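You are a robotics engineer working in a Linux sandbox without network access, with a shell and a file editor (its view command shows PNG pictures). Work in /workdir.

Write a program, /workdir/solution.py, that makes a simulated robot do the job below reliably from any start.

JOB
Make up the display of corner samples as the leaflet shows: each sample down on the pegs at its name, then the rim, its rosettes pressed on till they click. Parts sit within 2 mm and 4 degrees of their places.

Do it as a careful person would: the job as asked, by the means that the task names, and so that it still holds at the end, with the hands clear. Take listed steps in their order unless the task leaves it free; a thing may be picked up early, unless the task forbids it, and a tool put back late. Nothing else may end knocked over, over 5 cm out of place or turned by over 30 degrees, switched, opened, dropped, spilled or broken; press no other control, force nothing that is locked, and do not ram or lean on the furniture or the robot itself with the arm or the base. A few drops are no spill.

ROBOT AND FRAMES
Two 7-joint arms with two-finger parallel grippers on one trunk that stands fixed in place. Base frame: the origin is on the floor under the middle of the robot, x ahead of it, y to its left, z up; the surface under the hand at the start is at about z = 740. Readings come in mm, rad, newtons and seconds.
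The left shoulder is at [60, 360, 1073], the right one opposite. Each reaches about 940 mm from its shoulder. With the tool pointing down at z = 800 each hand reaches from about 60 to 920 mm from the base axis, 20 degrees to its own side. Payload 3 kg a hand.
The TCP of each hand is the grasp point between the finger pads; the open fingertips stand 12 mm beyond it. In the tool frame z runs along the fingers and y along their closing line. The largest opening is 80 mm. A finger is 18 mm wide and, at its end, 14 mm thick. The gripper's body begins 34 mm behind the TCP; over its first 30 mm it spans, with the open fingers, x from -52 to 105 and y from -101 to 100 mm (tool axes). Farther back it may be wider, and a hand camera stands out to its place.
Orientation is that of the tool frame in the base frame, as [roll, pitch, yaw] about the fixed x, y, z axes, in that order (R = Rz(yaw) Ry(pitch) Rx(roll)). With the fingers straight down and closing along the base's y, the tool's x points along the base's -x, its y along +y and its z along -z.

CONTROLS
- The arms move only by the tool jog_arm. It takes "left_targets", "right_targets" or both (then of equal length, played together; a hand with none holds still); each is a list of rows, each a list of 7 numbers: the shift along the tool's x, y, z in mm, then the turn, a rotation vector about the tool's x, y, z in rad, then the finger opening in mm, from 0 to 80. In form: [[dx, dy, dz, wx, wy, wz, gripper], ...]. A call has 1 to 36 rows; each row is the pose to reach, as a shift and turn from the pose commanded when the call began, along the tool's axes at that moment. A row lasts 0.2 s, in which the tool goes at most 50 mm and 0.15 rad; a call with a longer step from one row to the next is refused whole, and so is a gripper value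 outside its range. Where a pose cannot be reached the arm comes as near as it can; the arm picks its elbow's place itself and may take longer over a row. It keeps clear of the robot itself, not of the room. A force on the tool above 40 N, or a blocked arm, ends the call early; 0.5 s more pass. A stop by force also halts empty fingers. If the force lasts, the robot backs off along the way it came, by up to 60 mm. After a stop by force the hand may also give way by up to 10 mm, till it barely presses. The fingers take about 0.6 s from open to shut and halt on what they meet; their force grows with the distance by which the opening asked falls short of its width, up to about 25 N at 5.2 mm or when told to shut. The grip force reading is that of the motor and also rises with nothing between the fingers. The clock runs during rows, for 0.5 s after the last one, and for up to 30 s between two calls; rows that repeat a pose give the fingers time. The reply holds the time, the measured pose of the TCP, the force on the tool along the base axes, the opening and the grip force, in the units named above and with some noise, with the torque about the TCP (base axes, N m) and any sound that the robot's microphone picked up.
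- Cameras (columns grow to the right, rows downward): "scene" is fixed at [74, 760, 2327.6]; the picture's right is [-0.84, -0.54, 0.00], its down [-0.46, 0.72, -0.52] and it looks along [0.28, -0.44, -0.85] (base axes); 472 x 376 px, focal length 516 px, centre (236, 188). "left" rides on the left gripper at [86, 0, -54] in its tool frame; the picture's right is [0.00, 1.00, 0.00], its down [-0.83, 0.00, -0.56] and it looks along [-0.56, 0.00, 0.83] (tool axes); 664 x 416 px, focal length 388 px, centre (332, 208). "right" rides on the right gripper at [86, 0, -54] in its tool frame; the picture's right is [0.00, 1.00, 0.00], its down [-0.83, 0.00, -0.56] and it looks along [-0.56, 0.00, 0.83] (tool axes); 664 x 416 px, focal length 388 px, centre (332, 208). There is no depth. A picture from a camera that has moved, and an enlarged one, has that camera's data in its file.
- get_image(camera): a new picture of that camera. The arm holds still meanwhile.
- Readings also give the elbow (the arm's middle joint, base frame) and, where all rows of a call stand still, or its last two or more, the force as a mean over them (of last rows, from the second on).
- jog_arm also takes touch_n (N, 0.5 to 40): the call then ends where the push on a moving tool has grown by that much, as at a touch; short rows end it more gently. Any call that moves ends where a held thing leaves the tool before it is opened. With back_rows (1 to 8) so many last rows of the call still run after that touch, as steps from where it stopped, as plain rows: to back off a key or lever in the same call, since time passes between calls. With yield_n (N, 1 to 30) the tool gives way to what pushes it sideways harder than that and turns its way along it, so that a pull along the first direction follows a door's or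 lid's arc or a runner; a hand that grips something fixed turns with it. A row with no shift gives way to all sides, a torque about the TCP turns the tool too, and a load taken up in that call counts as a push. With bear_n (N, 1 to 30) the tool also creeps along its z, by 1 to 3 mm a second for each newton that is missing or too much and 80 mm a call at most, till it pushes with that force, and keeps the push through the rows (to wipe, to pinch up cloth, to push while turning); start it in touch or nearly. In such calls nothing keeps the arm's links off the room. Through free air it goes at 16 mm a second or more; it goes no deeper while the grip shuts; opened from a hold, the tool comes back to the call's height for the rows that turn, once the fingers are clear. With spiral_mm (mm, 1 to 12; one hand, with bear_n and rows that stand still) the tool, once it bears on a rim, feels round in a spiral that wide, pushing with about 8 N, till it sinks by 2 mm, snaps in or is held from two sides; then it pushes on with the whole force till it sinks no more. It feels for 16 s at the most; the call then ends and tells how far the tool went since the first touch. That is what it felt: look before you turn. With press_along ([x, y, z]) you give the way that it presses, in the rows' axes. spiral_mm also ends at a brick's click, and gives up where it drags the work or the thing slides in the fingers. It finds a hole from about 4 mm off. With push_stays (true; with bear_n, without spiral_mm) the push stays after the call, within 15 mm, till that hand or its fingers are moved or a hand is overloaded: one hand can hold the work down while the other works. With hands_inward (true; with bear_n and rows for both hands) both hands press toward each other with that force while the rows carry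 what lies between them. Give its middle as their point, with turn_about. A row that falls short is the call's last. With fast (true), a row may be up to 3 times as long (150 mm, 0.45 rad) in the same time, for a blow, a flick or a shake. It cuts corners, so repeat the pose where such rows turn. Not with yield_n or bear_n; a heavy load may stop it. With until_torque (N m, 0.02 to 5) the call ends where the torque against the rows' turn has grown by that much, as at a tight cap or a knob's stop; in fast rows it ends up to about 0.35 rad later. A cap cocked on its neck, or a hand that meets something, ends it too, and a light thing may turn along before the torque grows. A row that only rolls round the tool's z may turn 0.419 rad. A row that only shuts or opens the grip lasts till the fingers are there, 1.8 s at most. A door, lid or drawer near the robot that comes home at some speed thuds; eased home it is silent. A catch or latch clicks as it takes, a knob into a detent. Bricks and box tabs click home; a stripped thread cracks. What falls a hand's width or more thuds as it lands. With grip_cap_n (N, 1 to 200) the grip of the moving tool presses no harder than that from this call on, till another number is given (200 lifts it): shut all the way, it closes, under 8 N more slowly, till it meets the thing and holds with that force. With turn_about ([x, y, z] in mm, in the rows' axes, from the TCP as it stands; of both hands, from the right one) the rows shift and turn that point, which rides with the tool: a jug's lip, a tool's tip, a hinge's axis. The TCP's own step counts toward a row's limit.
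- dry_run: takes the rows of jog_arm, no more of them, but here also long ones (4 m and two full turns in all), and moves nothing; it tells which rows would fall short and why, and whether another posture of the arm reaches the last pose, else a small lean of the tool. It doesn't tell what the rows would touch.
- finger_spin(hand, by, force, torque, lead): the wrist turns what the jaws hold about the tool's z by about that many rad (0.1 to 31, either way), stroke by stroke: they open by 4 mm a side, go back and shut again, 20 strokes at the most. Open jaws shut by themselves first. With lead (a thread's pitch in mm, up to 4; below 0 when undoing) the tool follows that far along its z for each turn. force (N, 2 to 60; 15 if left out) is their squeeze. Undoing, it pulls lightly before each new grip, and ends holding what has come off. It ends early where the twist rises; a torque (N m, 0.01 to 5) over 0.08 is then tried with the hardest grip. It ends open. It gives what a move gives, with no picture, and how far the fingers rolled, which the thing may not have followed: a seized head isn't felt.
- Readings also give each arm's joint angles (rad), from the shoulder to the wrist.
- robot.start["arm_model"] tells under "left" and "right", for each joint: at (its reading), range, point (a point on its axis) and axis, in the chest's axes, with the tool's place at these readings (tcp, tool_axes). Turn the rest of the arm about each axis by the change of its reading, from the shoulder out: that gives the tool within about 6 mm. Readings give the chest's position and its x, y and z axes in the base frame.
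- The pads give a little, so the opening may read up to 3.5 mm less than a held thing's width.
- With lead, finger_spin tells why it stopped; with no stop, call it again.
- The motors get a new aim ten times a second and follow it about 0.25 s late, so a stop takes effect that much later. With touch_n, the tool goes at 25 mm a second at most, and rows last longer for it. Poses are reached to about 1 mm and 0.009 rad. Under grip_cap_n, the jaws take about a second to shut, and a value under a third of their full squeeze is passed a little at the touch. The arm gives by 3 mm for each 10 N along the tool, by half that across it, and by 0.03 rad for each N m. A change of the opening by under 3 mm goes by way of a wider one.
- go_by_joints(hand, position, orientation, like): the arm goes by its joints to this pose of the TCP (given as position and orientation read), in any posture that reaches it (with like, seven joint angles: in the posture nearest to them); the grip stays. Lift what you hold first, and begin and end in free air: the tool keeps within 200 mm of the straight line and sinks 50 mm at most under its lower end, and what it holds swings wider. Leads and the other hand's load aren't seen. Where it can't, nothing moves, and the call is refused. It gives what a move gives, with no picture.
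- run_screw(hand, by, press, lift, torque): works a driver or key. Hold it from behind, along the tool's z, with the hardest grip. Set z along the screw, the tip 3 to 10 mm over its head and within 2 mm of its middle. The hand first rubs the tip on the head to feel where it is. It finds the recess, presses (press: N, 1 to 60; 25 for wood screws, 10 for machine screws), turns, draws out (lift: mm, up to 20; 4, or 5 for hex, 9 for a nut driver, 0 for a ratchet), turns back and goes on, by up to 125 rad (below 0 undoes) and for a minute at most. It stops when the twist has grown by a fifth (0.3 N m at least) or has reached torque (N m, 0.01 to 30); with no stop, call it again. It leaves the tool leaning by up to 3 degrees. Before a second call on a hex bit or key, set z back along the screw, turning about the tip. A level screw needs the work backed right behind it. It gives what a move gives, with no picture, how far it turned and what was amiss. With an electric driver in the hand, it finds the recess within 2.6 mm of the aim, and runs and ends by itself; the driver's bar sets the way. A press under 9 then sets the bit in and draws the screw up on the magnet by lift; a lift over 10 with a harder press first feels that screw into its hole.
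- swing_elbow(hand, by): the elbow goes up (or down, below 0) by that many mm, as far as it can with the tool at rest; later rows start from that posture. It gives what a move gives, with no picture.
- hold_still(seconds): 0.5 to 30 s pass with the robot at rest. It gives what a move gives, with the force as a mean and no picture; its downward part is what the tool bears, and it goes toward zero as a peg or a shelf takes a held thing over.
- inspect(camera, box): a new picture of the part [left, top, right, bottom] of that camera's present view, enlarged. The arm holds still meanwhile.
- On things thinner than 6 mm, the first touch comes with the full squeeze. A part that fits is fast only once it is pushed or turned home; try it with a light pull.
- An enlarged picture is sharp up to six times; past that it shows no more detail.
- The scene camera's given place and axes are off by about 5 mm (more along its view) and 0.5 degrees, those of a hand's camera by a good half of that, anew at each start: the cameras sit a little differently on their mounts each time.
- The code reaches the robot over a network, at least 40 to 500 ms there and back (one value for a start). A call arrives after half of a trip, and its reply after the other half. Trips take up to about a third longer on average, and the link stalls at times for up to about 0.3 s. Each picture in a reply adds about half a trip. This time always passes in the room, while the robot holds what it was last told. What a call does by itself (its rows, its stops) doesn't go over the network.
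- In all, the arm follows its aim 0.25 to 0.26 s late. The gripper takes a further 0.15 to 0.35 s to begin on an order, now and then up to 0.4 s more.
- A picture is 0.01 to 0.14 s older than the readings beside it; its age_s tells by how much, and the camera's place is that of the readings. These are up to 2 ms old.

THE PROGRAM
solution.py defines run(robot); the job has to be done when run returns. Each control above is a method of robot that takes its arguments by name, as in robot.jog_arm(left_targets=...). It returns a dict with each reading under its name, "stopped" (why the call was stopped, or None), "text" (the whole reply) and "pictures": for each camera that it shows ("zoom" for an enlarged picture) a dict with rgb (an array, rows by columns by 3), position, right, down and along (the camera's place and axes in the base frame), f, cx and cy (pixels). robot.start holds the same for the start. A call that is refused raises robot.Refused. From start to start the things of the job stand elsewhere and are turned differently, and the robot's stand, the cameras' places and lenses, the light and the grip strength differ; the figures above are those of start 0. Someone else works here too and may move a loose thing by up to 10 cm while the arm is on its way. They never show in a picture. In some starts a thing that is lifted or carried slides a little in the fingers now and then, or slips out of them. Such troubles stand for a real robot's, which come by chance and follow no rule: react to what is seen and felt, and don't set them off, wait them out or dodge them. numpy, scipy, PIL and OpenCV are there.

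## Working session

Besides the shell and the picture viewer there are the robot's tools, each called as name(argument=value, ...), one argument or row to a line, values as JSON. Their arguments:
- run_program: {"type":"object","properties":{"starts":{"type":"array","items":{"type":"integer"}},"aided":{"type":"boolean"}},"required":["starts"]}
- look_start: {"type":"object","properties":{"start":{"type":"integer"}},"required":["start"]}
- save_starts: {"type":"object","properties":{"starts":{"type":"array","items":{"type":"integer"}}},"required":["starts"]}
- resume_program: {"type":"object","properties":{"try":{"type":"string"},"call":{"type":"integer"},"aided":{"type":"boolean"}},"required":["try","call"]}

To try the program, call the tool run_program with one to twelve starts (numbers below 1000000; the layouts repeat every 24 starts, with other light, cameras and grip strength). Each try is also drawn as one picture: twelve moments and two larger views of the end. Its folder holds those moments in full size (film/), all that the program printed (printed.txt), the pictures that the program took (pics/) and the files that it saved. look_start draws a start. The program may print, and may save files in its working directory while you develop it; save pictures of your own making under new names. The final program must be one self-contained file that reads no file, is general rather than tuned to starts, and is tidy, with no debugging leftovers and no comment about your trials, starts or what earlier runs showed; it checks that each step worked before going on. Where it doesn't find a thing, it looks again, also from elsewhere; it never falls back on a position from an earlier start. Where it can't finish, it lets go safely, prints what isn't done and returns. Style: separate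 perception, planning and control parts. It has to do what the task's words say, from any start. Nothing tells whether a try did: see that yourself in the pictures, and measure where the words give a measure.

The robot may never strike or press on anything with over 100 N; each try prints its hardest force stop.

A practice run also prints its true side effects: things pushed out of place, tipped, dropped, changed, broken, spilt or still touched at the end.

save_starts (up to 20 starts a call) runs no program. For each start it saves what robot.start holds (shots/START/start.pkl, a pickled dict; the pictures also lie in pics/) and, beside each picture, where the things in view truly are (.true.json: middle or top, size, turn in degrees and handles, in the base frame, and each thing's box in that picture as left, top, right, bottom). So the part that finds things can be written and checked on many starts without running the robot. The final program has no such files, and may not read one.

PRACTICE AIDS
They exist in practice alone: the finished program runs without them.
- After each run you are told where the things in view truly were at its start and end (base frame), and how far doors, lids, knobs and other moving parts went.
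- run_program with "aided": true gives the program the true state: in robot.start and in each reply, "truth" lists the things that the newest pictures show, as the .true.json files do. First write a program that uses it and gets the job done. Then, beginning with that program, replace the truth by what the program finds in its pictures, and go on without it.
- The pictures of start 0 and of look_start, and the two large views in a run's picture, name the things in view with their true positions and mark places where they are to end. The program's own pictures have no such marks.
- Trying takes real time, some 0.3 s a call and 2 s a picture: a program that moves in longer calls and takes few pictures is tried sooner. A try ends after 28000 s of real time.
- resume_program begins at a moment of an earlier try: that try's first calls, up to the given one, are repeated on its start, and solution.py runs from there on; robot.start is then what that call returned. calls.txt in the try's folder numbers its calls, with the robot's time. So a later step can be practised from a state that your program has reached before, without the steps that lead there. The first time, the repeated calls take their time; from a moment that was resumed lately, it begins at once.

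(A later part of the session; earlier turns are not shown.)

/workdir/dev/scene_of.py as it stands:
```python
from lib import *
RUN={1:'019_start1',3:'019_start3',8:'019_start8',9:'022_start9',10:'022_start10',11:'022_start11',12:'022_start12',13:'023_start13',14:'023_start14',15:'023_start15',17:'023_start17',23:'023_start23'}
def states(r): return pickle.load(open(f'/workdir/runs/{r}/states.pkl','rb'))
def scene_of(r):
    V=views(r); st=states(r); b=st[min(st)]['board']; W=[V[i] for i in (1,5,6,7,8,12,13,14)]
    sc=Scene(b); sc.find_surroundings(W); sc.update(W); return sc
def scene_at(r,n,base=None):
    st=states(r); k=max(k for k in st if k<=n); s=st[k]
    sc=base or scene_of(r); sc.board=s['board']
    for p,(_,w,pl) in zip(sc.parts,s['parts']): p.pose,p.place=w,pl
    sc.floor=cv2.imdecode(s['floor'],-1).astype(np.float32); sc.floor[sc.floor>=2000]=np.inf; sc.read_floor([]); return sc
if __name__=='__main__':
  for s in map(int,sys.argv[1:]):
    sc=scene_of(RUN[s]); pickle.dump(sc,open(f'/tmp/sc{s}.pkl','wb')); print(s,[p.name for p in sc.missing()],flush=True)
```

```bash
cd /workdir; cat src/50*.py src/60*.py
```

```text
# ======================================================================================
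# Control: one arm
# ======================================================================================

class Link:
    """The robot and its newest readings."""

    def __init__(self, robot):
        self.robot, self.readings = robot, dict(robot.start)

    def call(self, control, **arguments):
        reply = getattr(self.robot, control)(**arguments)
        self.readings.update(reply)
        return reply


class Arm:
    MAX_ROWS, MAX_TURN = 19, 0.13

    def __init__(self, link, side):
        self.link, self.side = link, side
        self.reach = Reach(side, link.readings)
        self.opening = float(np.clip(self.gap, 0, 80))
        self.load = None
        self.camera = camera_from([(self.pose, stated_camera(link.readings["pictures"][side]))])

    def reading(self, name):
        return np.array(self.link.readings[f"{self.side}_{name}"], float)

    @property
    def pose(self):
        return pose(self.reading("position"),
                    Rotation.from_euler("xyz", self.reading("orientation")).as_rotvec())

    @property
    def gap(self):
        return float(self.reading("finger_gap"))

    def miss(self, target):
        """How far the tool is from the target, in mm and rad."""
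        error = inverse(self.pose) @ target
        return np.linalg.norm(error[:3, 3]), np.linalg.norm(turn_of(error))

    def jog(self, poses, **options):
        steps = [inverse(self.pose) @ where for where in poses]
        rows = [[*map(float, np.r_[step[:3, 3], turn_of(step)]), self.opening] for step in steps]
        return self.link.call("jog_arm", **{f"{self.side}_targets": rows}, **options)

    def path_to(self, target, step):
        return self.reach.path(self.pose, target, step, self.MAX_TURN, -self.reading("joint angles")[6])

    def move(self, target, opening=None, step=40.0, rest=1, **options):
        """Goes straight to the target and rests there for some rows. Gives the last reply."""
        if opening is not None:
            self.opening = float(opening)
        for _ in range(6):
            path = self.path_to(target, step)
            last = len(path) <= self.MAX_ROWS
            reply = self.jog(path + [target] * rest if last else path[:self.MAX_ROWS], **options)
            if last or reply["stopped"]:
                break
        return reply

    def swing(self, target):
        """Goes to the target by the joints, which brings the elbow back on top. Gives the last reply."""
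        try:
            return self.link.call("go_by_joints", hand=self.side, position=target[:3, 3].tolist(),
                                  orientation=Rotation.from_matrix(target[:3, :3]).as_euler("xyz").tolist(),
                                  like=self.reach.joints_for(target).tolist())
        except self.link.robot.Refused:
            return self.move(target, step=25)

    def lower(self, depth, touch):
        """Goes straight down, slowly at the end, till the push reaches touch."""
        depths = np.r_[np.arange(5, depth - 6, 5), np.arange(depth, max(depth - 8, 0), -2)[::-1], depth]
        return self.jog([raised(self.pose, -d) for d in depths], touch_n=touch)

    def align(self, target, points, tolerance):
        """Corrects the tool's pose till these points on it stand over their places. Gives what is left."""
        for attempt in range(6):
            miss = np.linalg.norm((apply(self.pose, points) - apply(target, points)) * [1, 1, 0.3], axis=1).max()
            if miss < tolerance * (1 + 0.15 * attempt) or attempt == 5:
                return miss
            if self.move(target, step=10, rest=2)["stopped"]:
                return np.inf

    def set_fingers(self, opening):
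        """Opens or shuts the fingers and waits till they have come to rest."""
        self.opening = float(opening)
        for _ in range(4):
            self.link.call("jog_arm", **{f"{self.side}_targets": [[0.0] * 6 + [self.opening]] * 2})
            if abs(self.gap - opening) < 1.5 or self.reading("gripper_force") > 10:
                break

    def look(self, zoom=None):
        """A view from the hand's camera; zoom is a box of its picture to enlarge."""
        if zoom is None:
            picture = self.link.call("get_image", camera=self.side)["pictures"][self.side]
        else:
            picture = self.link.call("inspect", camera=self.side, box=zoom)["pictures"]["zoom"]
        return View(picture, self.camera, self.gap)


# ======================================================================================
# Control: the job
# ======================================================================================

TABLE_Z = 740.0
HOVER = 42.0              # how far above a grip or a seat the hand stops for a last look
CARRY_HEIGHT = 58.0       # of a part's underside over the table
# Where each camera looks, in the board's frame with y toward its own side:
# (x, y, distance, yaw, pitch), angles in degrees.
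CALIBRATION_LOOKS = ((0, 110, 430, 0, 15), (-15, 45, 210, 45, 0), (-15, 45, 250, -90, 22), (-50, 45, 190, -150, 0))
SURVEY_LOOKS = ((-255, 150, 400, 0, 20), (-15, 380, 400, 0, 20), (195, 330, 330, 0, 0))
SEARCH_SPOTS = ((-260, 110), (-260, 400), (-60, 420), (90, 420), (230, 350), (60, 110), (-90, 110))


# How far a part may have moved between the pads, in the gripped spot's frame: as a rule, and at worst.
PLAY_IN_HAND = {"sample": ([2, 1, 2, 0.005, 0.05, 0.02], [10, 1, 7, 0.1, 0.35, 0.04]),
                "short": ([0, 1, 3, 0.005, 0.04, 0.01], [0, 2, 6, 0.3, 0.2, 0.02]),
                "long": ([0, 1, 3, 0.005, 0.04, 0.01], [0, 2, 6, 0.3, 0.2, 0.02]),
                "rosette": ([2, 1, 0, 0, 0, 0], [5, 1, 4, 0, 0.3, 0])}
# How far above its seat a part first meets its pegs or posts, and from where on it may be let go.
PIN_HEIGHT = {"sample": PEG_HEIGHT, "short": POST_HEIGHT, "long": POST_HEIGHT, "rosette": POST_HEIGHT - RAIL_HEIGHT}
ON_ITS_PINS = {"sample": 3.0, "short": 19.5, "long": 13.0}


class Setback(Exception):
    """A step went wrong. The job can go on after a new look, near the point if one is given."""

    def __init__(self, what, point=None):
        super().__init__(what)
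        self.point = point


class Job:
    def __init__(self, robot):
        self.link = Link(robot)
        self.arms = {side: Arm(self.link, side) for side in SIDES}
        self.active = None        # the arm that is not at rest
        self.scene = self.planner = None

    # ---- moving about

    def rest(self, arm):
        home = tool_pose((400, 380 * SIDE_SIGN[arm.side], 1060), 0)
        if self.planner:
            self.travel(arm, home)
        else:
            arm.swing(home)
        self.active = None

    def use(self, side):
        """Gives that arm, with the other one out of its way."""
        if self.active not in (None, side):
            self.rest(self.arms[self.active])
        self.active = side
        return self.arms[side]

    def check_load(self, arm):
        if arm.load and arm.gap < GRIPS[kind_of(arm.load.part.name)].width - 5:
            part, where = arm.load.part, arm.pose @ arm.load.where
            part.pose = arm.load = None
            raise Setback(f"{title(part)} slipped out of the fingers", apply(where, part.shape.middle))

    def check_move(self, arm, reply):
        """Makes sure that nothing was met or lost on a move."""
        self.check_load(arm)
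        if reply["stopped"]:
            raise Setback(f"the {arm.side} arm was stopped: {reply['stopped']}")

    def lift(self, arm, height):
        self.check_move(arm, arm.move(raised(arm.pose, height), step=10, rest=2))

    def travel(self, arm, goal, opening=None):
        """Goes to the goal by a free route."""
        legs = self.planner.route(arm.side, arm.pose, goal, max(arm.gap, opening or 0), arm.load)
        if legs is None:
            raise Setback(f"the {arm.side} arm finds no free way")
        for end, swing in legs:
            shift, turn = arm.miss(end)
            if shift > 2 or turn > 0.02:
                self.check_move(arm, arm.swing(end) if swing else arm.move(end, step=14, rest=3))
        if opening is not None and opening != arm.opening:
            arm.set_fingers(opening)

    def settle(self, arm, target, points, tolerance):
        """Brings the tool to a pose close by, so that these points on it are within the tolerance."""
        miss = arm.align(target, points, tolerance)
        self.check_load(arm)
        if miss > 3:
            raise Setback(f"the {arm.side} arm can't take up its pose")

    # ---- looking

    def look_at(self, point, distance, yaw=0.0, side=None):
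        """A view of the point, by the given arm if it can, else by either. None if neither can."""
        nearest = sorted(SIDES, key=lambda s: (s != side, abs(self.arms[s].reach.shoulder[1] - point[1])))
        for side in nearest:
            tool = self.planner.lookout(side, self.arms[side].camera.mount, point, distance, yaw, 15 * DEG)
            if tool is not None:
                self.travel(self.use(side), tool)
                return self.arms[side].look()
        return None

    def study(self, part, where, side, yaw):
        """Close views of a part that is thought to lie at that pose."""
        points = [part.shape.middle]
        if part.name in RAIL_LENGTH:
            points = [(sign * (RAIL_LENGTH[part.name] / 2 - 40), 0, RAIL_HEIGHT) for sign in (1, -1)]
        points = sorted(apply(where, points), key=lambda p: np.linalg.norm(p - self.arms[side].pose[:3, 3]))
        return list(filter(None, (self.look_at(point, 200, yaw, side) for point in points)))

    def glance(self, arm, board, x, y, distance, yaw, pitch):
        """A view from high up, for use before the scene is known."""
        sign = SIDE_SIGN[arm.side]
        arm.swing(look_pose(arm.camera.mount, apply(board, (x, sign * y, 0)), distance,
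                            yaw_of(board) + sign * yaw * DEG, pitch * DEG))
        self.link.call("hold_still", seconds=0.5)
        return arm.look()

    def locate_board(self):
        arm = self.use("right")
        for x, y in ((660, 110), (660, 300), (520, 50), (760, 0)):
            view = self.glance(arm, pose(TABLE_Z * UP), x, y, 430, 0, 15)
            fit = find_board([view], TABLE_Z + BOARD_THICKNESS)
            if fit.quality > 0.45 and fit.seen > 1000:
                return fit.pose
        raise Setback("the display board is not to be seen")

    def survey(self):
        """Calibrates the cameras on the board, and finds everything on the table."""
        self.rest(self.arms["left"])
        board, close, wide = self.locate_board(), [], []
        for side in reversed(SIDES):
            arm, pairs = self.use(side), []
            for look in CALIBRATION_LOOKS:
                close.append(self.glance(arm, board, *look))
                self.link.call("hold_still", seconds=0.5)
                pairs.append((arm.pose, close[-1].stated))
            stated = camera_from(pairs)
            arm.camera.mount, arm.camera.shift = stated.mount, stated.shift
            wide += [close[-len(pairs)]] + [self.glance(arm, board, *look) for look in SURVEY_LOOKS]
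        self.rest(arm)
        for view in close:
            view.update()
        self.scene = Scene(calibrate(close, board))
        for view in wide:
            view.update()
        self.scene.find_surroundings(wide)
        self.scene.update(wide)
        self.planner = Planner(self.scene, {side: arm.reach for side, arm in self.arms.items()})

    def find_missing(self, near=None):
        """Looks round the point and then, while a part is missing, over the table from several sides."""
        scene = self.scene
        if near is not None:
            point = np.r_[near[:2], scene.table]
            scene.update(list(filter(None, (self.look_at(point, 310, yaw * DEG) for yaw in (-40, 40)))))
        for yaw in (-50, 50, 0):
            for side in sorted(SIDES, key=lambda side: -self.missing_toward(side)):
                if scene.missing():
                    sign = SIDE_SIGN[side]
                    points = apply(scene.board, [(x, sign * y, 0) for x, y in SEARCH_SPOTS])
                    scene.update(list(filter(None, (self.look_at(p, 300, sign * yaw * DEG, side) for p in points))))

    def missing_toward(self, side):
        """How many fewer parts are known on that side of the board than on the other."""
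        return -sum(np.sign(part.middle[1] - self.scene.board[1, 3]) for part in self.scene.known()) * SIDE_SIGN[side]

    # ---- taking a part up

    def plan(self, part):
        move = self.planner.next_move(part)
        if move is None:
            raise Setback(f"there is no way to take {title(part)}", part.middle)
        return move

    def measure(self, part, views, slack):
        point = part.middle
        if not self.scene.refit(part, views, slack):
            raise Setback(f"{title(part)} is not where it was", point)
        self.scene.read_floor(views)

    def approach(self, wanted):
        """Brings a hand over the next part to be moved, measuring it on the way. Gives the move."""
        studied, doubtful, views = None, None, []
        for _ in range(8):
            move = self.plan(wanted)
            part, pick = move.part, move.pick
            if part is not studied and (part is doubtful or part.name not in SLOTS or tilt_of(part.pose) > 0.02):
                aside = 0 if part.name in RAIL_LENGTH else 50 * DEG
                studied, views = part, self.study(part, part.pose, pick.side, tool_yaw(pick.tool) + aside)
                self.measure(part, views, 7.0)
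                continue
            arm, before = self.use(pick.side), part.pose
            self.travel(arm, raised(pick.tool, HOVER), pick.opening)
            view = arm.look()
            if not self.scene.check(part, part.pose, [view]):
                if part is not studied:
                    doubtful = part
                    continue
                self.measure(part, [view], 10.0)
                views = views if part.name in RAIL_LENGTH and tilt_of(before) > 0.02 else []
            self.measure(part, [view, *views] if part is studied else [view], 3.0)
            change = part.pose @ inverse(before)
            if np.linalg.norm(apply(change, pick.tool[:3, 3]) - pick.tool[:3, 3]) < 2.5 \
                    and np.linalg.norm(turn_of(change)) < 3 * DEG:
                pick.tool, pick.stance = change @ pick.tool, change @ pick.stance
                return move
            studied, doubtful = None, part
        raise Setback(f"the place of {title(part)} stays unclear", part.middle)

    def take(self, arm, move):
        part, pick = move.part, move.pick
        tight = pick.opening - GRIPS[kind_of(part.name)].width < 10
        self.settle(arm, raised(pick.tool, 24), [(0, 0, 0)], 0.6 if tight else 1.2)
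        arm.lower(arm.pose[2, 3] - pick.tool[2, 3], touch=5)
        if arm.miss(pick.tool)[0] > 3:
            self.planner.failed.append(pick.tool)
            raise Setback(f"the fingers met something beside {title(part)}", part.middle)
        arm.set_fingers(0)
        if not -5 < arm.gap - GRIPS[kind_of(part.name)].width < 7:
            self.planner.failed.append(pick.tool)
            arm.set_fingers(pick.opening)
            raise Setback(f"the fingers missed {title(part)}", part.middle)
        where = inverse(arm.pose) @ pick.stance
        arm.load = Load(part, pick.hold, centred_between_pads(where, pick.hold))
        self.lift(arm, self.scene.table + CARRY_HEIGHT - part.pose[2, 3])

    def fit_in_hand(self, arm):
        """Measures how the part sits between the pads. Tells whether it was seen well."""
        part, hold, where = arm.load.part, arm.load.hold, arm.load.where
        view = arm.look()
        if part.name == "rosette":
            column, row = view.project(apply(view.tool @ where, part.shape.middle))
            left, top = np.clip((column - 110, row - 69), 0, view.size - (220, 138)).astype(int).tolist()
            view = arm.look([left, top, left + 220, top + 138])
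        guess = view.tool @ where
        frame = guess @ hold.spot @ pose(10 * UP)
        fits = [fit_shape(part.shape, guess, [view], spread, frame=frame) for spread in PLAY_IN_HAND[kind_of(part.name)]]
        fit = fits[0] if fits[0].quality > fits[1].quality - 0.08 else fits[1]
        if fit.quality < LEAST_QUALITY:
            return False
        arm.load.where = inverse(view.tool) @ fit.pose
        return True

    # ---- putting it down

    def let_go(self, arm, where):
        """Opens the fingers as far as there is room, and lifts them clear of the part."""
        part, gap = arm.load.part, round(arm.gap)
        room = Room(self.scene, [part])
        opening = next((gap + play for play in (14, 9) if room.hand_fits(raised(arm.pose, 2), gap + play, 1)), gap + 5)
        part.pose, arm.load = where, None
        arm.set_fingers(opening)
        self.lift(arm, self.scene.table + CARRY_HEIGHT - min(where[2, 3], self.scene.board[2, 3]))

    def set_aside(self, arm, target):
        part = arm.load.part
        self.travel(arm, raised(target @ inverse(arm.load.where), CARRY_HEIGHT))
        self.fit_in_hand(arm)
        tool = target @ inverse(arm.load.where)
        if arm.reach.spare(tool) < 3 or not Room(self.scene, [part]).hand_fits(raised(tool, 2), round(arm.gap), 1):
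            tool = raised(arm.pose, -CARRY_HEIGHT)
        self.check_move(arm, arm.move(raised(tool, 24), step=12))
        arm.lower(arm.pose[2, 3] - tool[2, 3] + 1, touch=4)
        self.check_load(arm)
        where = arm.pose @ arm.load.where
        if arm.pose[2, 3] - tool[2, 3] > 9:
            self.scene.mark_taken(part.shape, where)
            raise Setback(f"something lies where {title(part)} was to be set aside")
        self.let_go(arm, flat_pose(*where[:2, 3], self.scene.table, yaw_of(where)))

    def lower(self, arm, move):
        """Lowers the held part onto its pegs or posts. Gives how far above its seat it stops."""
        part = move.part
        self.travel(arm, raised(move.target @ inverse(arm.load.where), HOVER))
        if not self.fit_in_hand(arm):
            raise Setback(f"{title(part)} sits askew in the fingers")
        tool = move.target @ inverse(arm.load.where)
        if np.linalg.norm(turn_of(inverse(tool) @ move.target @ move.pick.hold.tool)) > 8 * DEG:
            raise Setback(f"{title(part)} has turned in the fingers")
        seat = self.scene.board[2, 3] + seats_of(part.name)[move.place][2, 3]
        early = move.target[2, 3] - seat
        self.settle(arm, raised(tool, PIN_HEIGHT[kind_of(part.name)] + 4 - early),
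                    apply(arm.load.where, holes_of(part.name)), 0.55)
        arm.lower(arm.pose[2, 3] - tool[2, 3] + (early < 2), touch=5)
        self.check_load(arm)
        return arm.pose[2, 3] - tool[2, 3] + early, tool

    def snap_on(self, arm, tool):
        """Presses the held rosette onto its post. Tells whether it clicked."""
        reply = arm.move(raised(arm.pose, tool[2, 3] - 7 - arm.pose[2, 3]), step=1, touch_n=24)
        self.check_load(arm)
        return "snap" in reply.get("heard", "")

    def seat(self, arm, move):
        part = move.part
        for _ in range(3):
            height, tool = self.lower(arm, move)
            down = self.snap_on(arm, tool) if part.name == "rosette" else height < ON_ITS_PINS[kind_of(part.name)]
            if down:
                break
            self.lift(arm, 20)
        else:
            raise Setback(f"{title(part)} does not go onto its place")
        self.let_go(arm, self.scene.board @ seats_of(part.name)[move.place])
        self.secure(part, move.place, arm.side)

    def press(self, point, force):
        """Presses on the point with the shut fingertips. Gives what was heard."""
        found = self.planner.press_pose(point)
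        if found is None:
            return ""
        arm, tool = self.use(found[0]), found[1]
        self.travel(arm, raised(tool, HOVER), opening=0)
        self.settle(arm, raised(tool, 16), [(0, 0, TIP_BEYOND)], 1.0)
        reply = arm.move(raised(arm.pose, -17 - 0.35 * force), step=1.5, touch_n=force)
        self.lift(arm, HOVER)
        return reply.get("heard", "")

    def sits(self, part, seat, views):
        """Whether the views show the part down in that seat."""
        fit = views and self.scene.check(part, seat, views)
        corners = np.vstack([box_corners(b) for b in part.shape.boxes])
        return bool(fit) and fit.quality > LEAST_QUALITY and np.linalg.norm(
            apply(fit.pose, corners) - apply(seat, corners), axis=1).max() < 1.8

    def secure(self, part, place, side):
        """Makes sure that the part is down in its place, and presses it down if it hangs on the way."""
        seat = self.scene.board @ seats_of(part.name)[place]
        if part.name not in RAIL_LENGTH and self.sits(part, seat, [self.arms[side].look()]):
            part.place = place
            return
        for attempt in range(3):
            part.pose = seat
            views = self.study(part, seat, side, tool_yaw(self.arms[side].pose))
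            if self.sits(part, seat, views):
                part.place = place
                return
            self.measure(part, views, 7.0)
            if attempt == 2 or np.linalg.norm((part.middle - apply(seat, part.shape.middle))[:2]) > 5:
                break
            part.pose = seat
            for point in apply(seat, press_points(part.name)):
                self.press(point, 25 if part.name == "rosette" else 10)
        raise Setback(f"{title(part)} does not sit in its place")

    # ---- the whole job

    def recover(self, setback):
        """Empties the hands, and brings the picture of the scene up to date."""
        for arm in self.arms.values():
            if arm.side == self.active and arm.pose[2, 3] < self.scene.table + 70:
                self.lift(arm, self.scene.table + 75 - arm.pose[2, 3])
            self.check_load(arm)
            if arm.load:
                part, where = arm.load.part, arm.load.where
                part.pose = arm.pose @ where
                room = Room(self.scene, [part])
                found = self.planner.parking(part, [(arm.side, inverse(where), 0)], self.planner.endings(part), room)
                if found is None:
                    raise Setback(f"there is no room to put {title(part)} down")
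                self.set_aside(arm, found[1])
            elif arm.opening < 20:
                arm.set_fingers(40)
        if setback.point is not None:
            self.find_missing(setback.point)

    def install(self, part):
        """Seats the part, first setting aside what is in the way."""
        setback, setbacks = None, 0
        for _ in range(24):
            try:
                if setback:
                    self.recover(setback)
                    setback = None
                if part.pose is None:
                    self.find_missing()
                if part.pose is None:
                    break
                move = self.approach(part)
                arm = self.arms[move.pick.side]
                self.take(arm, move)
                if move.place is None:
                    self.set_aside(arm, move.target)
                else:
                    self.seat(arm, move)
                if part.place is not None:
                    return
            except Setback as trouble:
                print(f"Setback: {trouble}.")
                trouble.point = trouble.point if trouble.point is not None or not setback else setback.point
                setback, setbacks = trouble, setbacks + 1
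                if setbacks > 8:
                    break
        raise Setback(f"{title(part)} could not be {'found' if part.pose is None else 'seated'}")

    def work(self):
        self.survey()
        for part in self.scene.parts:
            self.install(part)

    def finish(self):
        """Lets go safely and takes the hands away."""
        if self.planner is None:
            return
        try:
            self.recover(Setback("the end"))
            if self.active:
                self.rest(self.arms[self.active])
        except Setback as trouble:
            print(f"Setback: {trouble}.")


def run(robot):
    job = Job(robot)
    try:
        job.work()
    except (Setback, robot.Refused) as trouble:
        print(f"Stopped: {trouble}.")
    job.finish()
    undone = [title(part) for part in job.scene.parts if part.place is None] if job.scene else ["all of it"]
    print("Not done: " + ", ".join(undone) + "." if undone else "The display is made up.")
```

```bash
cd /workdir; cat dev/dbg.py; cat dev/ed.py; cat dev/restore.py; cat dev/t_ros3.py; ls dev runs
```

```text
# ---- development logging (not part of the solution)
import pickle,time,traceback
np.set_printoptions(precision=1,suppress=True,linewidth=200)
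TC=[0]; _G=open('moves.txt','w'); _F=open('trace.txt','w'); LOG=[]; _N=[0]; JOB=[]
def tr(*a): print(f'[{_N[0]}]',*a,file=_F,flush=True)
_call=Link.call
def call(self,control,**k):
    t0=time.time()
    try: r=_call(self,control,**k)
    except Exception as e: _N[0]+=1; tr('   !! refused',control,e,k if control!='jog_arm' else ''); raise
    _N[0]+=1; TC[0]+=time.time()-t0
    if 'time_s' in r and 'left_position' in r: print(_N[0],r['time_s'],control,r.get('stopped'),*[(s,r[s+'_position'],r[s+'_joint angles'],r[s+'_contact_force'],r[s+'_finger_gap']) for s in SIDES if s+'_targets' in k or k.get('hand')==s],r.get('heard',''),file=_G,flush=True)
    x={a:b for a,b in r.items() if not a.startswith(('left_','right_','chest','time','truth','pictures','text','stopped','stops so','left joints','right joints','hardest'))}
    if (r.get('stopped') and 'as much as was asked' not in r['stopped']) or (x and control=='jog_arm' and not all('stopped' in a for a in x)): tr('   !!',r.get('time_s'),r.get('stopped'),x)
    return r
Link.call=call
_look=Arm.look
def look(self,zoom=None):
    v=_look(self,zoom); v.n=len(LOG)
    LOG.append((f'{_N[0]}',self.side,dict(jpg=cv2.imencode('.png',v.rgb.astype(np.uint8))[1],position=v.stated[:3,3],right=v.stated[:3,0],down=v.stated[:3,1],along=v.stated[:3,2],f=v.f,cx=v.centre[0],cy=v.centre[1]),dict(gap=v.gap,cam=self.camera.__dict__))); return v
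Arm.look=look
def ps(m): return 'None' if m is None else f'{m[:3,3]} y{yaw_of(m)/DEG:.1f} t{tilt_of(m)/DEG:.1f}'
def delta(a,b,shape):
    return f'{apply(b,shape.middle)-apply(a,shape.middle)} r{turn_of(inverse(a)@b)/DEG}'
def wrap(cls,name,after,before=None):
    f=getattr(cls,name)
    def g(self,*a,**k):
        b=before(self,*a,**k) if before else None
        r=f(self,*a,**k); after(self,r,b,*a,**k); return r
    setattr(cls,name,g)
def state(job): return dict(board=job.scene.board,parts=[(p.name,p.pose,p.place) for p in job.scene.parts],cams={s:a.camera.__dict__ for s,a in job.arms.items()},floor=cv2.imencode('.png',np.uint16(np.minimum(job.scene.floor,2000)))[1],leaflet=getattr(job.scene,'leaflet',None),low=flat_pose(*job.scene.grid.low+(560,800),job.scene.table+BOARD_THICKNESS,0),fixed=cv2.imencode('.png',np.uint16(job.scene.fixed*10))[1],colour=job.scene.table_colour)
STATES={}
def snap(job): STATES[_N[0]]=state(job)
wrap(Job,'survey',lambda s,r,b:(tr('board',ps(s.scene.board),'leaf',ps(inverse(s.scene.board)@s.scene.leaflet),'walls',[round(w[1,3]-s.scene.board[1,3]) for _,w in s.scene.walls],'missing',[p.name for p in s.scene.missing()],[(p.name,p.middle,round(tilt_of(p.pose)/DEG)) for p in s.scene.known() if p.name=='rosette' or tilt_of(p.pose)>.01]),snap(s)),lambda s:JOB.append(s))
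wrap(Job,'find_missing',lambda s,r,b,*a:(b or a) and tr('find_missing',a,b,'->',[(p.name,ps(p.pose)) for p in s.scene.parts if p.name in b or p.pose is None],'pic',len(LOG)),lambda s,*a:[p.name for p in s.scene.missing()])
wrap(Scene,'refit',lambda s,r,b,p,v,sl:tr('  refit',p.name,r,delta(b,p.pose,p.shape) if r else '',f'q{Q[0]:.2f}','pics',[w.n for w in v]),lambda s,p,v,sl:p.pose)
Q=[0]; _rf=resting_fit
def resting_fit(*a):
    f=_rf(*a); Q[0]=f.quality; return f
wrap(Job,'take',lambda s,r,b,arm,m:tr('  took gap',arm.gap,'twist',round(arm.reach.twist(arm.pose)/DEG),'q7',round(-arm.reading('joint angles')[6]/DEG),'elbow',arm.reading('elbow').round()),lambda s,arm,m:tr('MOVE',m.part.name,arm.side,ps(m.part.pose),'spot',m.pick.hold.spot[:2,3],'lean',round(np.linalg.norm(tool_lean(m.pick.tool))/DEG),'open',m.pick.opening,f'c{m.pick.cost:.1f} spare{arm.reach.spare(m.pick.tool):.0f}','->',m.place,ps(m.target),'t',s.link.readings['time_s']))
_fs=fit_shape; FQ=[]
def fit_shape(*a,**k):
    f=_fs(*a,**k); FQ.append(round(float(f.quality),2)); del FQ[:-2]; return f
wrap(Job,'fit_in_hand',lambda s,r,b,arm:tr('  inhand',r,'d',apply(inverse(b@arm.load.hold.spot)@arm.load.where@arm.load.hold.spot,(0,0,10))-(0,0,10),'r',(turn_of(inverse(b@arm.load.hold.spot)@arm.load.where@arm.load.hold.spot)/DEG).round(2).tolist(),FQ,'pic',len(LOG)-1),lambda s,arm:arm.load.where)
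wrap(Job,'lower',lambda s,r,b,arm,m:tr('  lowered',round(r[0],1),'F',arm.reading('contact_force'),'T',arm.reading('ft_torque').tolist(),'xy',(arm.pose-r[1])[:2,3],'al',AL[-1]))
wrap(Job,'snap_on',lambda s,r,b,arm,t:tr('  snap',r,(arm.pose-t)[:3,3],'F',arm.reading('contact_force')))
_chk=Scene.check; CH=[None]
def check(self,part,where,views):
    f=_chk(self,part,where,views); CH[0]=(f and (delta(where,f.pose,part.shape),round(float(f.quality),2)),FQ[-1],[v.n for v in views]); return f
Scene.check=check
wrap(Job,'sits',lambda s,r,b,p,*a:tr('  sits',p.name,r,CH[0]))
wrap(Arm,'align',lambda s,r,b,*a:AL.append((_N[0]-b,round(float(r),2))),lambda s,*a:_N[0]); AL=[]
wrap(Job,'press',lambda s,r,b,p,f:tr('  press',p,r))
wrap(Job,'install',lambda s,r,b,p:snap(s))
wrap(Job,'recover',lambda *a:0,lambda s,t:(tr('RECOVER',t),snap(s)))
_run=run
def run(robot):
    t0=time.time()
    try: _run(robot)
    except Exception: traceback.print_exc(file=_F); raise
    finally:
        tr('END real',round(time.time()-t0),'in calls',round(TC[0]),'cpu',round(time.process_time())); pickle.dump(LOG,open('log.pkl','wb')); pickle.dump(STATES,open('states.pkl','wb'))
def sub(f,a,b):
    f='/workdir/src/'+f
    s=open(f).read(); assert s.count(a)==1,(f,s.count(a),a); open(f,'w').write(s.replace(a,b))
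def between(f,a,b,new):
    f='/workdir/src/'+f
    s=open(f).read(); i=s.index(a); j=s.index(b,i) if b else len(s); open(f,'w').write(s[:i]+new+s[j:])
# restore.py RUN N -> /tmp/rest.py : dev-only code that restores the job's state of that call
from scene_of import *
import base64,zlib
r,n=sys.argv[1],int(sys.argv[2]); st=states(r); k=max(k for k in st if k<=n); s=st[k]; print('states at',list(st),'using',k)
ST=pickle.load(open('/workdir/shots/0/start.pkl','rb')); pic={h:{a:b for a,b in ST['pictures'][h].items() if a!='rgb'} for h in SIDES}
if 'fixed' not in s: s['fixed']=cv2.imencode('.png',np.uint16(scene_of(r).fixed*10))[1]; s['low']=st[min(st)]['board']
blob=base64.b64encode(zlib.compress(pickle.dumps((s,{**{a:b for a,b in ST.items() if a not in('truth','text')},'pictures':pic})))).decode()
open('/tmp/rest.py','w').write(f'''
import base64,zlib
_S,_R=pickle.loads(zlib.decompress(base64.b64decode("{blob}")))
def _init(self,robot,_i=Link.__init__):
    _i(self,robot); self.readings=dict(_R)
Link.__init__=_init
def survey(self):
    self.link.call("hold_still",seconds=0.5); _N[0]+={n}
    for h,a in self.arms.items(): a.camera.__dict__.update(_S['cams'][h]); a.opening=float(np.clip(a.gap,0,80))
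    sc=self.scene=Scene(_S['low']); sc.board=_S['board']; sc.leaflet=_S['leaflet']; sc.walls=[]; sc.table_colour=_S['colour']
    for p,(_,w,pl) in zip(sc.parts,_S['parts']): p.pose,p.place=w,pl
    sc.floor=cv2.imdecode(_S['floor'],-1).astype(np.float32); sc.floor[sc.floor>=2000]=np.inf; sc.read_floor([])
    sc.fixed=cv2.imdecode(_S['fixed'],-1).astype(np.float32)/10
    self.planner=Planner(sc,{{h:a.reach for h,a in self.arms.items()}})
    self.active=min(SIDES,key=lambda h:self.arms[h].pose[2,3]); JOB.append(self); snap(self)
Job.survey=survey
''')
from lib import *
ST=pickle.load(open('/workdir/shots/0/start.pkl','rb')); R={s:Reach(s,ST) for s in SIDES}
def load(s):
    sc=pickle.load(open(f'/tmp/sc{s}.pkl','rb')); cnt={}
    for p in sc.parts:
        if p.name!='rosette':
            if p.pose is not None and p.pose[2,3]>sc.table+9 and tilt_of(p.pose)<.01:
                pass
            k=cnt.get(p.name,0); cnt[p.name]=k+1; p.pose=sc.board@seats_of(p.name)[k]; p.place=k
    return sc
if __name__=='__main__':
  for s in map(int,sys.argv[1:]):
    sc=load(s); pl=Planner(sc,R); o=[]
    for part in sc.parts[16:]:
        if part.pose is None: o.append('missing'); continue
        room=Room(sc,[part]); P=sorted(pl.picks(part,room,holds_of('rosette'),False),key=lambda p:p.cost)
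        loc=apply(inverse(sc.leaflet),part.middle)
        if not P or P[0].cost>2.5: o.append(f'{part.middle[:2].round()} d{loc[0]:.0f} a{abs(loc[1])-210:.0f} '+(f'c{P[0].cost:.0f} l{np.linalg.norm(tool_lean(P[0].tool))/DEG:.0f} y{tool_yaw(P[0].tool)/DEG:.0f} o{P[0].opening} s{R[P[0].side].spare(P[0].tool):.0f} n{len(P)}' if P else 'NONE'))
    print(s,' | '.join(o),flush=True)
dev:
ba.py
ba2.py
base.py
base2.py
cal0.pkl
cals.pkl
dbg.py
e1.py
e2.py
e3.py
e4.py
e5.py
e6.py
ed.py
geo.py
lib.py
mk.sh
mos.py
mosaic.py
mv.sh
only_survey.py
pl.sh
prof.py
restore.py
scene_of.py
t2.py
t_board.py
t_col.py
t_fit.py
t_hint.py
t_leaf.py
t_maps.py
t_peg.py
t_plan.py
t_q.py
t_rail.py
t_ros.py
t_ros2.py
t_ros3.py
t_ros4.py
t_ros5.py
t_ros6.py
t_ros7.py
t_ros8.py
t_scene.py
t_w.py
tr.sh
truth.py
x1.py
x10.py
x11.py
x2.py
x3.py
x4.py
x5.py
x6.py
x7.py
x8.py
x9.py
xbase.py

runs:
002_start1
004_start0
005_start0
006_start0
007_start0
008_start0
009_start0
009_start16
009_start18
009_start19
009_start2
009_start20
009_start21
009_start22
009_start4
009_start5
009_start6
009_start7
010_start0
011_start0
012_start0
013_start0
014_start0
015_start0
016_start0
017_start0
018_start0
019_start1
019_start3
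019_start8
019_start9
020_start3
021_start3
022_start10
022_start11
022_start12
022_start9
023_start13
023_start14
023_start15
023_start17
023_start23
024_start11
025_start11
```

View /workdir/start0/pics/000_scene.png

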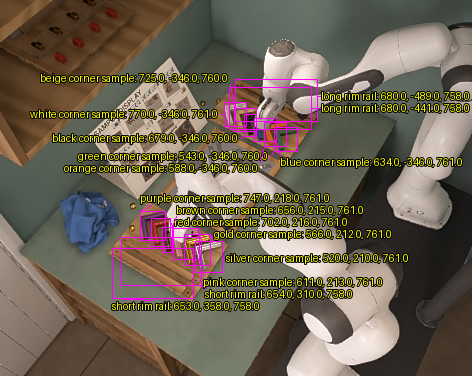

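```bash
cd /workdir/dev; cat lib.py scene_of.py t_ros8.py tr.sh mv.sh mk.sh; cat x11.py; ls /tmp/sc*.pkl | wc -l; cat t_plan.py pl.sh
```

```text
import sys,glob,pickle,time,json
src=''.join(open(f).read() for f in sorted(glob.glob('/workdir/src/[0-9]*.py')))
open('/tmp/sol_mod.py','w').write(src); sys.path.insert(0,'/tmp')
from sol_mod import *
import sol_mod as S
from PIL import Image
from mos import mosaic
from truth import truth
np.set_printoptions(precision=2,suppress=True,linewidth=190)
def save(im,n='m'): Image.fromarray(im).save(f'/workdir/view/{n}.png')
def L(r): return pickle.load(open(f'/workdir/runs/{r}/log.pkl','rb'))
ALIAS={'brown':'walnut','purple':'plum','beige':'pine'}
def tpose(t):
    n=t['name'].split()[0]; n=ALIAS.get(n,n); c=np.array(t['centre']); y=t['yaw']*DEG
    if 'sample' in t['name']:
        return n,flat_pose(c[0],c[1],t['foot_top_z'][0] if not t['tilt'] else c[2]-9,y)@pose((-42.5,-42.5,0))
    if 'rail' in t['name']: return n,flat_pose(c[0],c[1],c[2]-7,y)
    return 'rosette',flat_pose(c[0],c[1],c[2]-7,0)
def tool_of(st,h):
    m=np.eye(4); m[:3,:3]=Rotation.from_euler('xyz',st[h+'_orientation']).as_matrix(); m[:3,3]=st[h+'_position']; return m
def draw(view,items,k=2,hulls=(),crop=None):
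    im=cv2.resize(np.clip(view.rgb,0,255).astype(np.uint8),None,fx=k,fy=k,interpolation=cv2.INTER_CUBIC)
    for sh,w,*lab in items:
        s=EdgeScan(view,sh,w,hulls,2)
        if not s.count: continue
        pl,wo=s.match(np.zeros(s.count),max(.8,.4*np.median(s.scale)))
        for p,q in zip(s.pixels,wo): cv2.circle(im,tuple(np.rint((p*k-.5)*16).astype(int)),14,(0,255,0) if q>.4 else (255,0,0),-1,cv2.LINE_AA,4)
    im=im[::-1,::-1].copy()
    for sh,w,*lab in items:
        if lab: cv2.putText(im,lab[0],tuple(((view.size-view.project(apply(w,sh.middle)))*k).astype(int)),0,.3+.1*k,(255,255,0),1,cv2.LINE_AA)
    return im
def views(r):
    out=[]
    for t,s,p,x in L(r):
        if 'jpg' in p: p['rgb']=cv2.imdecode(p['jpg'],1)
        v=View(p,Camera(**x['cam']),x['gap']); v.tag=t; v.n=len(out); out.append(v)
    return out
def resid(shape,where,vs,key,hulls=(),reach=1.5):
    G={}
    for v in vs:
        s=EdgeScan(v,shape,where,hulls,reach)
        if not s.count: continue
        pl,wo=s.match(np.zeros(s.count),max(.8,.6*np.median(s.scale)))
        rate=s.shift_rate()@where[:3,:3]
        idx=[np.flatnonzero((shape.points==q).all(1))[0] for q in s.local]
        for i,q,p,w,r,o in zip(idx,s.local,pl,wo,rate,s.outline):
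            n=unit(shape.normals[i].sum(0)); k=key(q,shape.tangents[i],o)
            sg=np.sign(r@n) if abs(r@n)>.15*np.linalg.norm(r) else 0
            if k and w>.3 and sg: G.setdefault(k,[]).append(p*sg/np.linalg.norm(r))
    for k in sorted(G): print('   ',k,len(G[k]),round(np.median(G[k]),2),round(np.std(G[k]),2))
from lib import *
RUN={1:'019_start1',3:'019_start3',8:'019_start8',9:'022_start9',10:'022_start10',11:'022_start11',12:'022_start12',13:'023_start13',14:'023_start14',15:'023_start15',17:'023_start17',23:'023_start23'}
def states(r): return pickle.load(open(f'/workdir/runs/{r}/states.pkl','rb'))
def scene_of(r):
    V=views(r); st=states(r); b=st[min(st)]['board']; W=[V[i] for i in (1,5,6,7,8,12,13,14)]
    sc=Scene(b); sc.find_surroundings(W); sc.update(W); return sc
def scene_at(r,n,base=None):
    st=states(r); k=max(k for k in st if k<=n); s=st[k]
    sc=base or scene_of(r); sc.board=s['board']
    for p,(_,w,pl) in zip(sc.parts,s['parts']): p.pose,p.place=w,pl
    sc.floor=cv2.imdecode(s['floor'],-1).astype(np.float32); sc.floor[sc.floor>=2000]=np.inf; sc.read_floor([]); return sc
if __name__=='__main__':
  for s in map(int,sys.argv[1:]):
    sc=scene_of(RUN[s]); pickle.dump(sc,open(f'/tmp/sc{s}.pkl','wb')); print(s,[p.name for p in sc.missing()],flush=True)
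from t_ros4 import *
import t_ros4
def cyl(r,z0,z1,dz): return np.vstack([circle(0,0,z,r,16) for z in np.arange(z0,z1+1,dz)])
H2=np.vstack([HAND[HAND[:,2]>-104.9],surface_points([box((-27,27),(-102,102),(-135,-105))],20),cyl(48,-300,-105,15)])
t_ros4.HAND=H2
def setleaf(sc,m):
    depth, along, _ = np.moveaxis(apply(inverse(m), sc.grid.points(sc.table)), -1, 0)
    height = np.minimum(depth / np.tan(LEAFLET_LEAN), LEAFLET_HEIGHT * np.cos(LEAFLET_LEAN))
    sc.fixed=np.where(sc.fixed>1400,sc.fixed,np.where((depth > 0) & (abs(along) < LEAFLET_WIDTH / 2 + 1),sc.table + height, 0)).astype('f')
A=np.arange(-28,50,4)
for s in map(int,sys.argv[1:]):
    sc=load(s); clean(sc); g=sc.ground; sc.ground=np.where(g>sc.table+11.5,sc.table+6+(g-sc.table-12)*.5,g)
    for part in sorted(sc.known(sc.parts[:16]),key=lambda p:p.middle[0]):
        if part.pose is None: continue
        loc=apply(inverse(sc.leaflet),part.middle)
        if loc[0]<30 or abs(loc[1])>280: part.pose=None; continue
        print(s,f'{part.middle[:2].round()} d{loc[0]:.0f} a{abs(loc[1])-210:.0f}',end=' ')
        for back in (0,15,30):
            setleaf(sc,sc.leaflet@pose((back,0,0))); r=search(sc,part,[0],[0,-12,12,-24,24],[0],A); print(back,r and r[:3]+r[4:5]+r[6:],end=' ')
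        setleaf(sc,sc.leaflet); print(flush=True); part.pose=None
#!/bin/bash
# tr.sh run from to : compact trace
awk -v a=$2 -v b=$3 '{n=substr($1,2)+0} n>=a&&n<=b' /workdir/runs/$1/trace.txt | sed -E 's/ +/ /g; s/\[ /[/g; s/; the commanded pose is now the measured one//; s/np.float64//g; s/array//g; s/-0\.( |\])/0\1/g; s/ t0.0//g' | cut -c1-${4:-200}
#!/bin/bash
# mv.sh run from to : compact moves
awk -v a=$2 -v b=$3 '$1>=a&&$1<=b' /workdir/runs/$1/moves.txt | sed -E 's/; the commanded pose[^(]*\(/ (/; s/stopped in row/row/; s/\((left|right) hand\): the force on the tool//; s/, \[[-0-9., ]{30,}\]//; s/jog_arm/jog/; s/go_by_joints/gj/; s/None //; s/,//g; s/as much as was asked//' | cut -c1-150
#!/bin/bash
cd /workdir; cat src/[0-9]*.py "$@" > solution.py; python3 -m py_compile solution.py
def work(self):
    self.survey(); sc=self.scene; arm=self.use('left')
    for x,y in ((905,235),(905,260),(900,290),(870,255),(880,330),(930,300),(910,350)):
        tool=tool_pose((x,y,sc.table+16),0,(0,-26*DEG,0))
        self.travel(arm,raised(tool,110),0) if x==905 and y==235 else arm.move(raised(tool,110),step=15)
        r=arm.lower(108,touch=2); tr('probe',x,y,'model',round(sc.ground[tuple(sc.cells(np.array((x,y))))]-sc.table),'tip',apply(arm.pose,(9,0,11.5))-sc.table*UP,arm.reading('contact_force'),r['stopped'] and 'touch')
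        arm.move(raised(tool,110),step=15)
    # the leaflet: push near its left foot
    p=apply(sc.leaflet,(12*np.tan(30*DEG),190,12)); t=tool_pose((0,0,0),np.pi,(0,-40*DEG,0)); tip=apply(t,(9,0,11.5)); t[:3,3]=p+(0,0,6)-tip; t=pose((-14,0,0))@t
    room=Room(sc); tr('leaf',t[:3,3],room.overlap(t,HAND,3),room.overlap(t,finger_points(0),2),arm.reach.spare(t))
    self.travel(arm,raised(t,60),0); arm.move(t,step=8,touch_n=5); arm.look()
    for k in range(4):
        r=arm.move(pose((8,0,0))@arm.pose,step=2,touch_n=12); tr('push',(arm.pose-t)[:3,3],arm.reading('contact_force'),r['stopped'])
        if r['stopped']: break
    arm.look(); arm.move(pose((-10,0,30))@arm.pose,step=8); self.look_at(p,300)
Job.work=work
24
from lib import *
ST=pickle.load(open('/workdir/shots/0/start.pkl','rb')); R={s:Reach(s,ST) for s in SIDES}
for s in map(int,sys.argv[1:]):
    sc=pickle.load(open(f'/tmp/sc{s}.pkl','rb')); pl=Planner(sc,R); o=[]; t0=time.time(); tr=0
    for part in sc.parts:
        if part.pose is None: continue
        for n in range(8):
            m=pl.next_move(part)
            if m is None: o.append(f'{part.name}:NONE'); break
            p=m.pick; T=m.target@p.hold.tool; t1=time.time()
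            r=pl.route(p.side,raised(p.tool,47),raised(T,58 if m.place is None else 42),22,Load(m.part,p.hold,inverse(p.hold.tool))); tr+=time.time()-t1
            lean=np.linalg.norm(tool_lean(p.tool))/DEG
            x=f'{m.part.name[:4]}{p.side[0].upper()}{"P" if m.place is None else m.place} c{p.cost:.0f}'+(f' l{lean:.0f}' if lean>1 else '')+(f' o{p.hold.spot[0,3]:.0f}' if m.part.name in RAIL_LENGTH else '')+(f' z{m.target[2,3]-sc.board[2,3]:.0f}t{tilt_of(m.target)/DEG:.0f}s{R[p.side].spare(T):.0f}' if m.part.name=='long' and m.place is not None else '')+(' NOROUTE' if r is None else ' '+''.join('S' if w else 'j' for _,w in r[1:-1]) if len(r)>3 or not r[1][1] else '')
            if m.part.name not in SLOTS or p.cost>2.5 or r is None: o.append(x)
            else: o.append(x.split()[0])
            m.part.pose=m.target if m.place is None else flat_pose(*m.target[:2,3],sc.board[2,3]+14*(m.part.name=='rosette'),yaw_of(m.target)); m.part.place=m.place
            if part.place is not None: break
    print(s,round(time.time()-t0),round(tr),', '.join(o),flush=True)
export OMP_NUM_THREADS=1; cd /workdir/dev; (python3 t_plan.py 0 2 4 5 6 7 > /tmp/a.txt 2>&1 & sleep 2; python3 t_plan.py 16 18 19 20 21 22 > /tmp/b.txt 2>&1; wait); cat /tmp/a.txt /tmp/b.txt | sed -E 's/(gold|silv|gree|oran|blue|blac|pink|waln|red|pine|whit|plum)[LR][P0], //g; s/(shor|rose)[LR][P0-3] c[0-2]( o-?[0-9]+| l10)?(, |$)//g'
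```

```bash
cd /workdir/dev; grep -n -E "MOVE rosette|inhand|snap|lowered|!!" ../runs/022_start10/trace.txt | tail -22 | sed -E 's/ +/ /g' | cut -c1-170; grep -h -o -E "'heard': '[^']*'" ../runs/0*/trace.txt | sort | uniq -c
```

```text
158:[504] snap False [ 0.3 -0. -0.5] F [-3.4 3.5 12.8]
159:[505] !! 1057.1 None {'heard': 'pop'}
160:[508] inhand True d [ 0. -0. 0.] r [-0.0, 0.0, 0.0] [0.85, 0.83] pic 108
161:[512] lowered 0.7 F [-0.3 0. 1.1] T [0.02, 0.06, -0.02] xy [-0.3 -0.5] al (3, 0.52)
162:[513] !! 1070.9 None {'heard': 'snap'}
163:[513] snap True [-0.3 -0.3 -0.5] F [-4.8 4.6 16.2]
167:[521] MOVE rosette right [ 910.3 -416.1 740.1] y-0.0 t0.0 spot [0. 0.] lean 32 open 27 c11.6 spare25 -> None [ 440.2 -341. 740.1] y-45.0 t0.0 t 1088.5
169:[530] inhand True d [0.8 0.1 0. ] r [0.0, 0.0, 0.0] [0.91, 0.93] pic 113
172:[539] MOVE rosette right [ 440.1 -340.2 740.1] y-45.4 t0.0 spot [0. 0.] lean 0 open 37 c0.0 spare54 -> 3 [ 514.2 -287. 768.6] y-0.0 t0.0 t 1126.0
174:[546] inhand True d [ 0.2 0.1 -0. ] r [-0.0, 0.0, -0.0] [0.86, 0.85] pic 117
175:[548] lowered 0.4 F [-1.1 -1.2 1.3] T [0.01, 0.0, 0.01] xy [0.1 0.3] al (1, 0.27)
176:[549] !! 1145.6 None {'heard': 'snap'}
177:[549] snap True [-0.1 0.5 -1.1] F [-5.7 -1.1 15.6]
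181:[557] MOVE rosette right [ 921.4 -375.2 740.1] y0.0 t0.0 spot [0. 0.] lean 38 open 37 c9.1 spare9 -> 1 [ 796.2 -287.1 768.6] y100.0 t0.0 t 1159.2
183:[563] !! refused go_by_joints it found no way there; nothing moved {'hand': 'right', 'position': [796.2425229207662, -287.4732434463189, 940.0664633943666], 'orientat
184:[569] inhand True d [0.4 0.1 0. ] r [-0.0, 0.0, 0.0] [0.94, 0.94] pic 122
185:[572] lowered 6.5 F [-0.2 0.5 -0.5] T [0.0, 0.01, -0.01] xy [0.5 0. ] al (2, 0.37)
186:[573] snap False [ 3. -0.2 5.2] F [-3.6 -2.7 21.9]
187:[577] inhand True d [0.4 0.1 0. ] r [0.0, -0.0, 0.0] [0.85, 0.9] pic 124
188:[579] lowered 3.6 F [-1.9 0.8 0. ] T [0.05, 0.04, -0.02] xy [-0.1 1. ] al (1, 0.26)
189:[580] !! 1211.7 stopped in row 12 (right hand): the force on the tool changed by as much as was asked; the commanded pose now lies on the row's line, as far along as 
190:[580] snap True [-0.4 1.7 -0.9] F [-3.1 -0.2 2.9]
      9 'heard': 'pop'
     19 'heard': 'snap'
```

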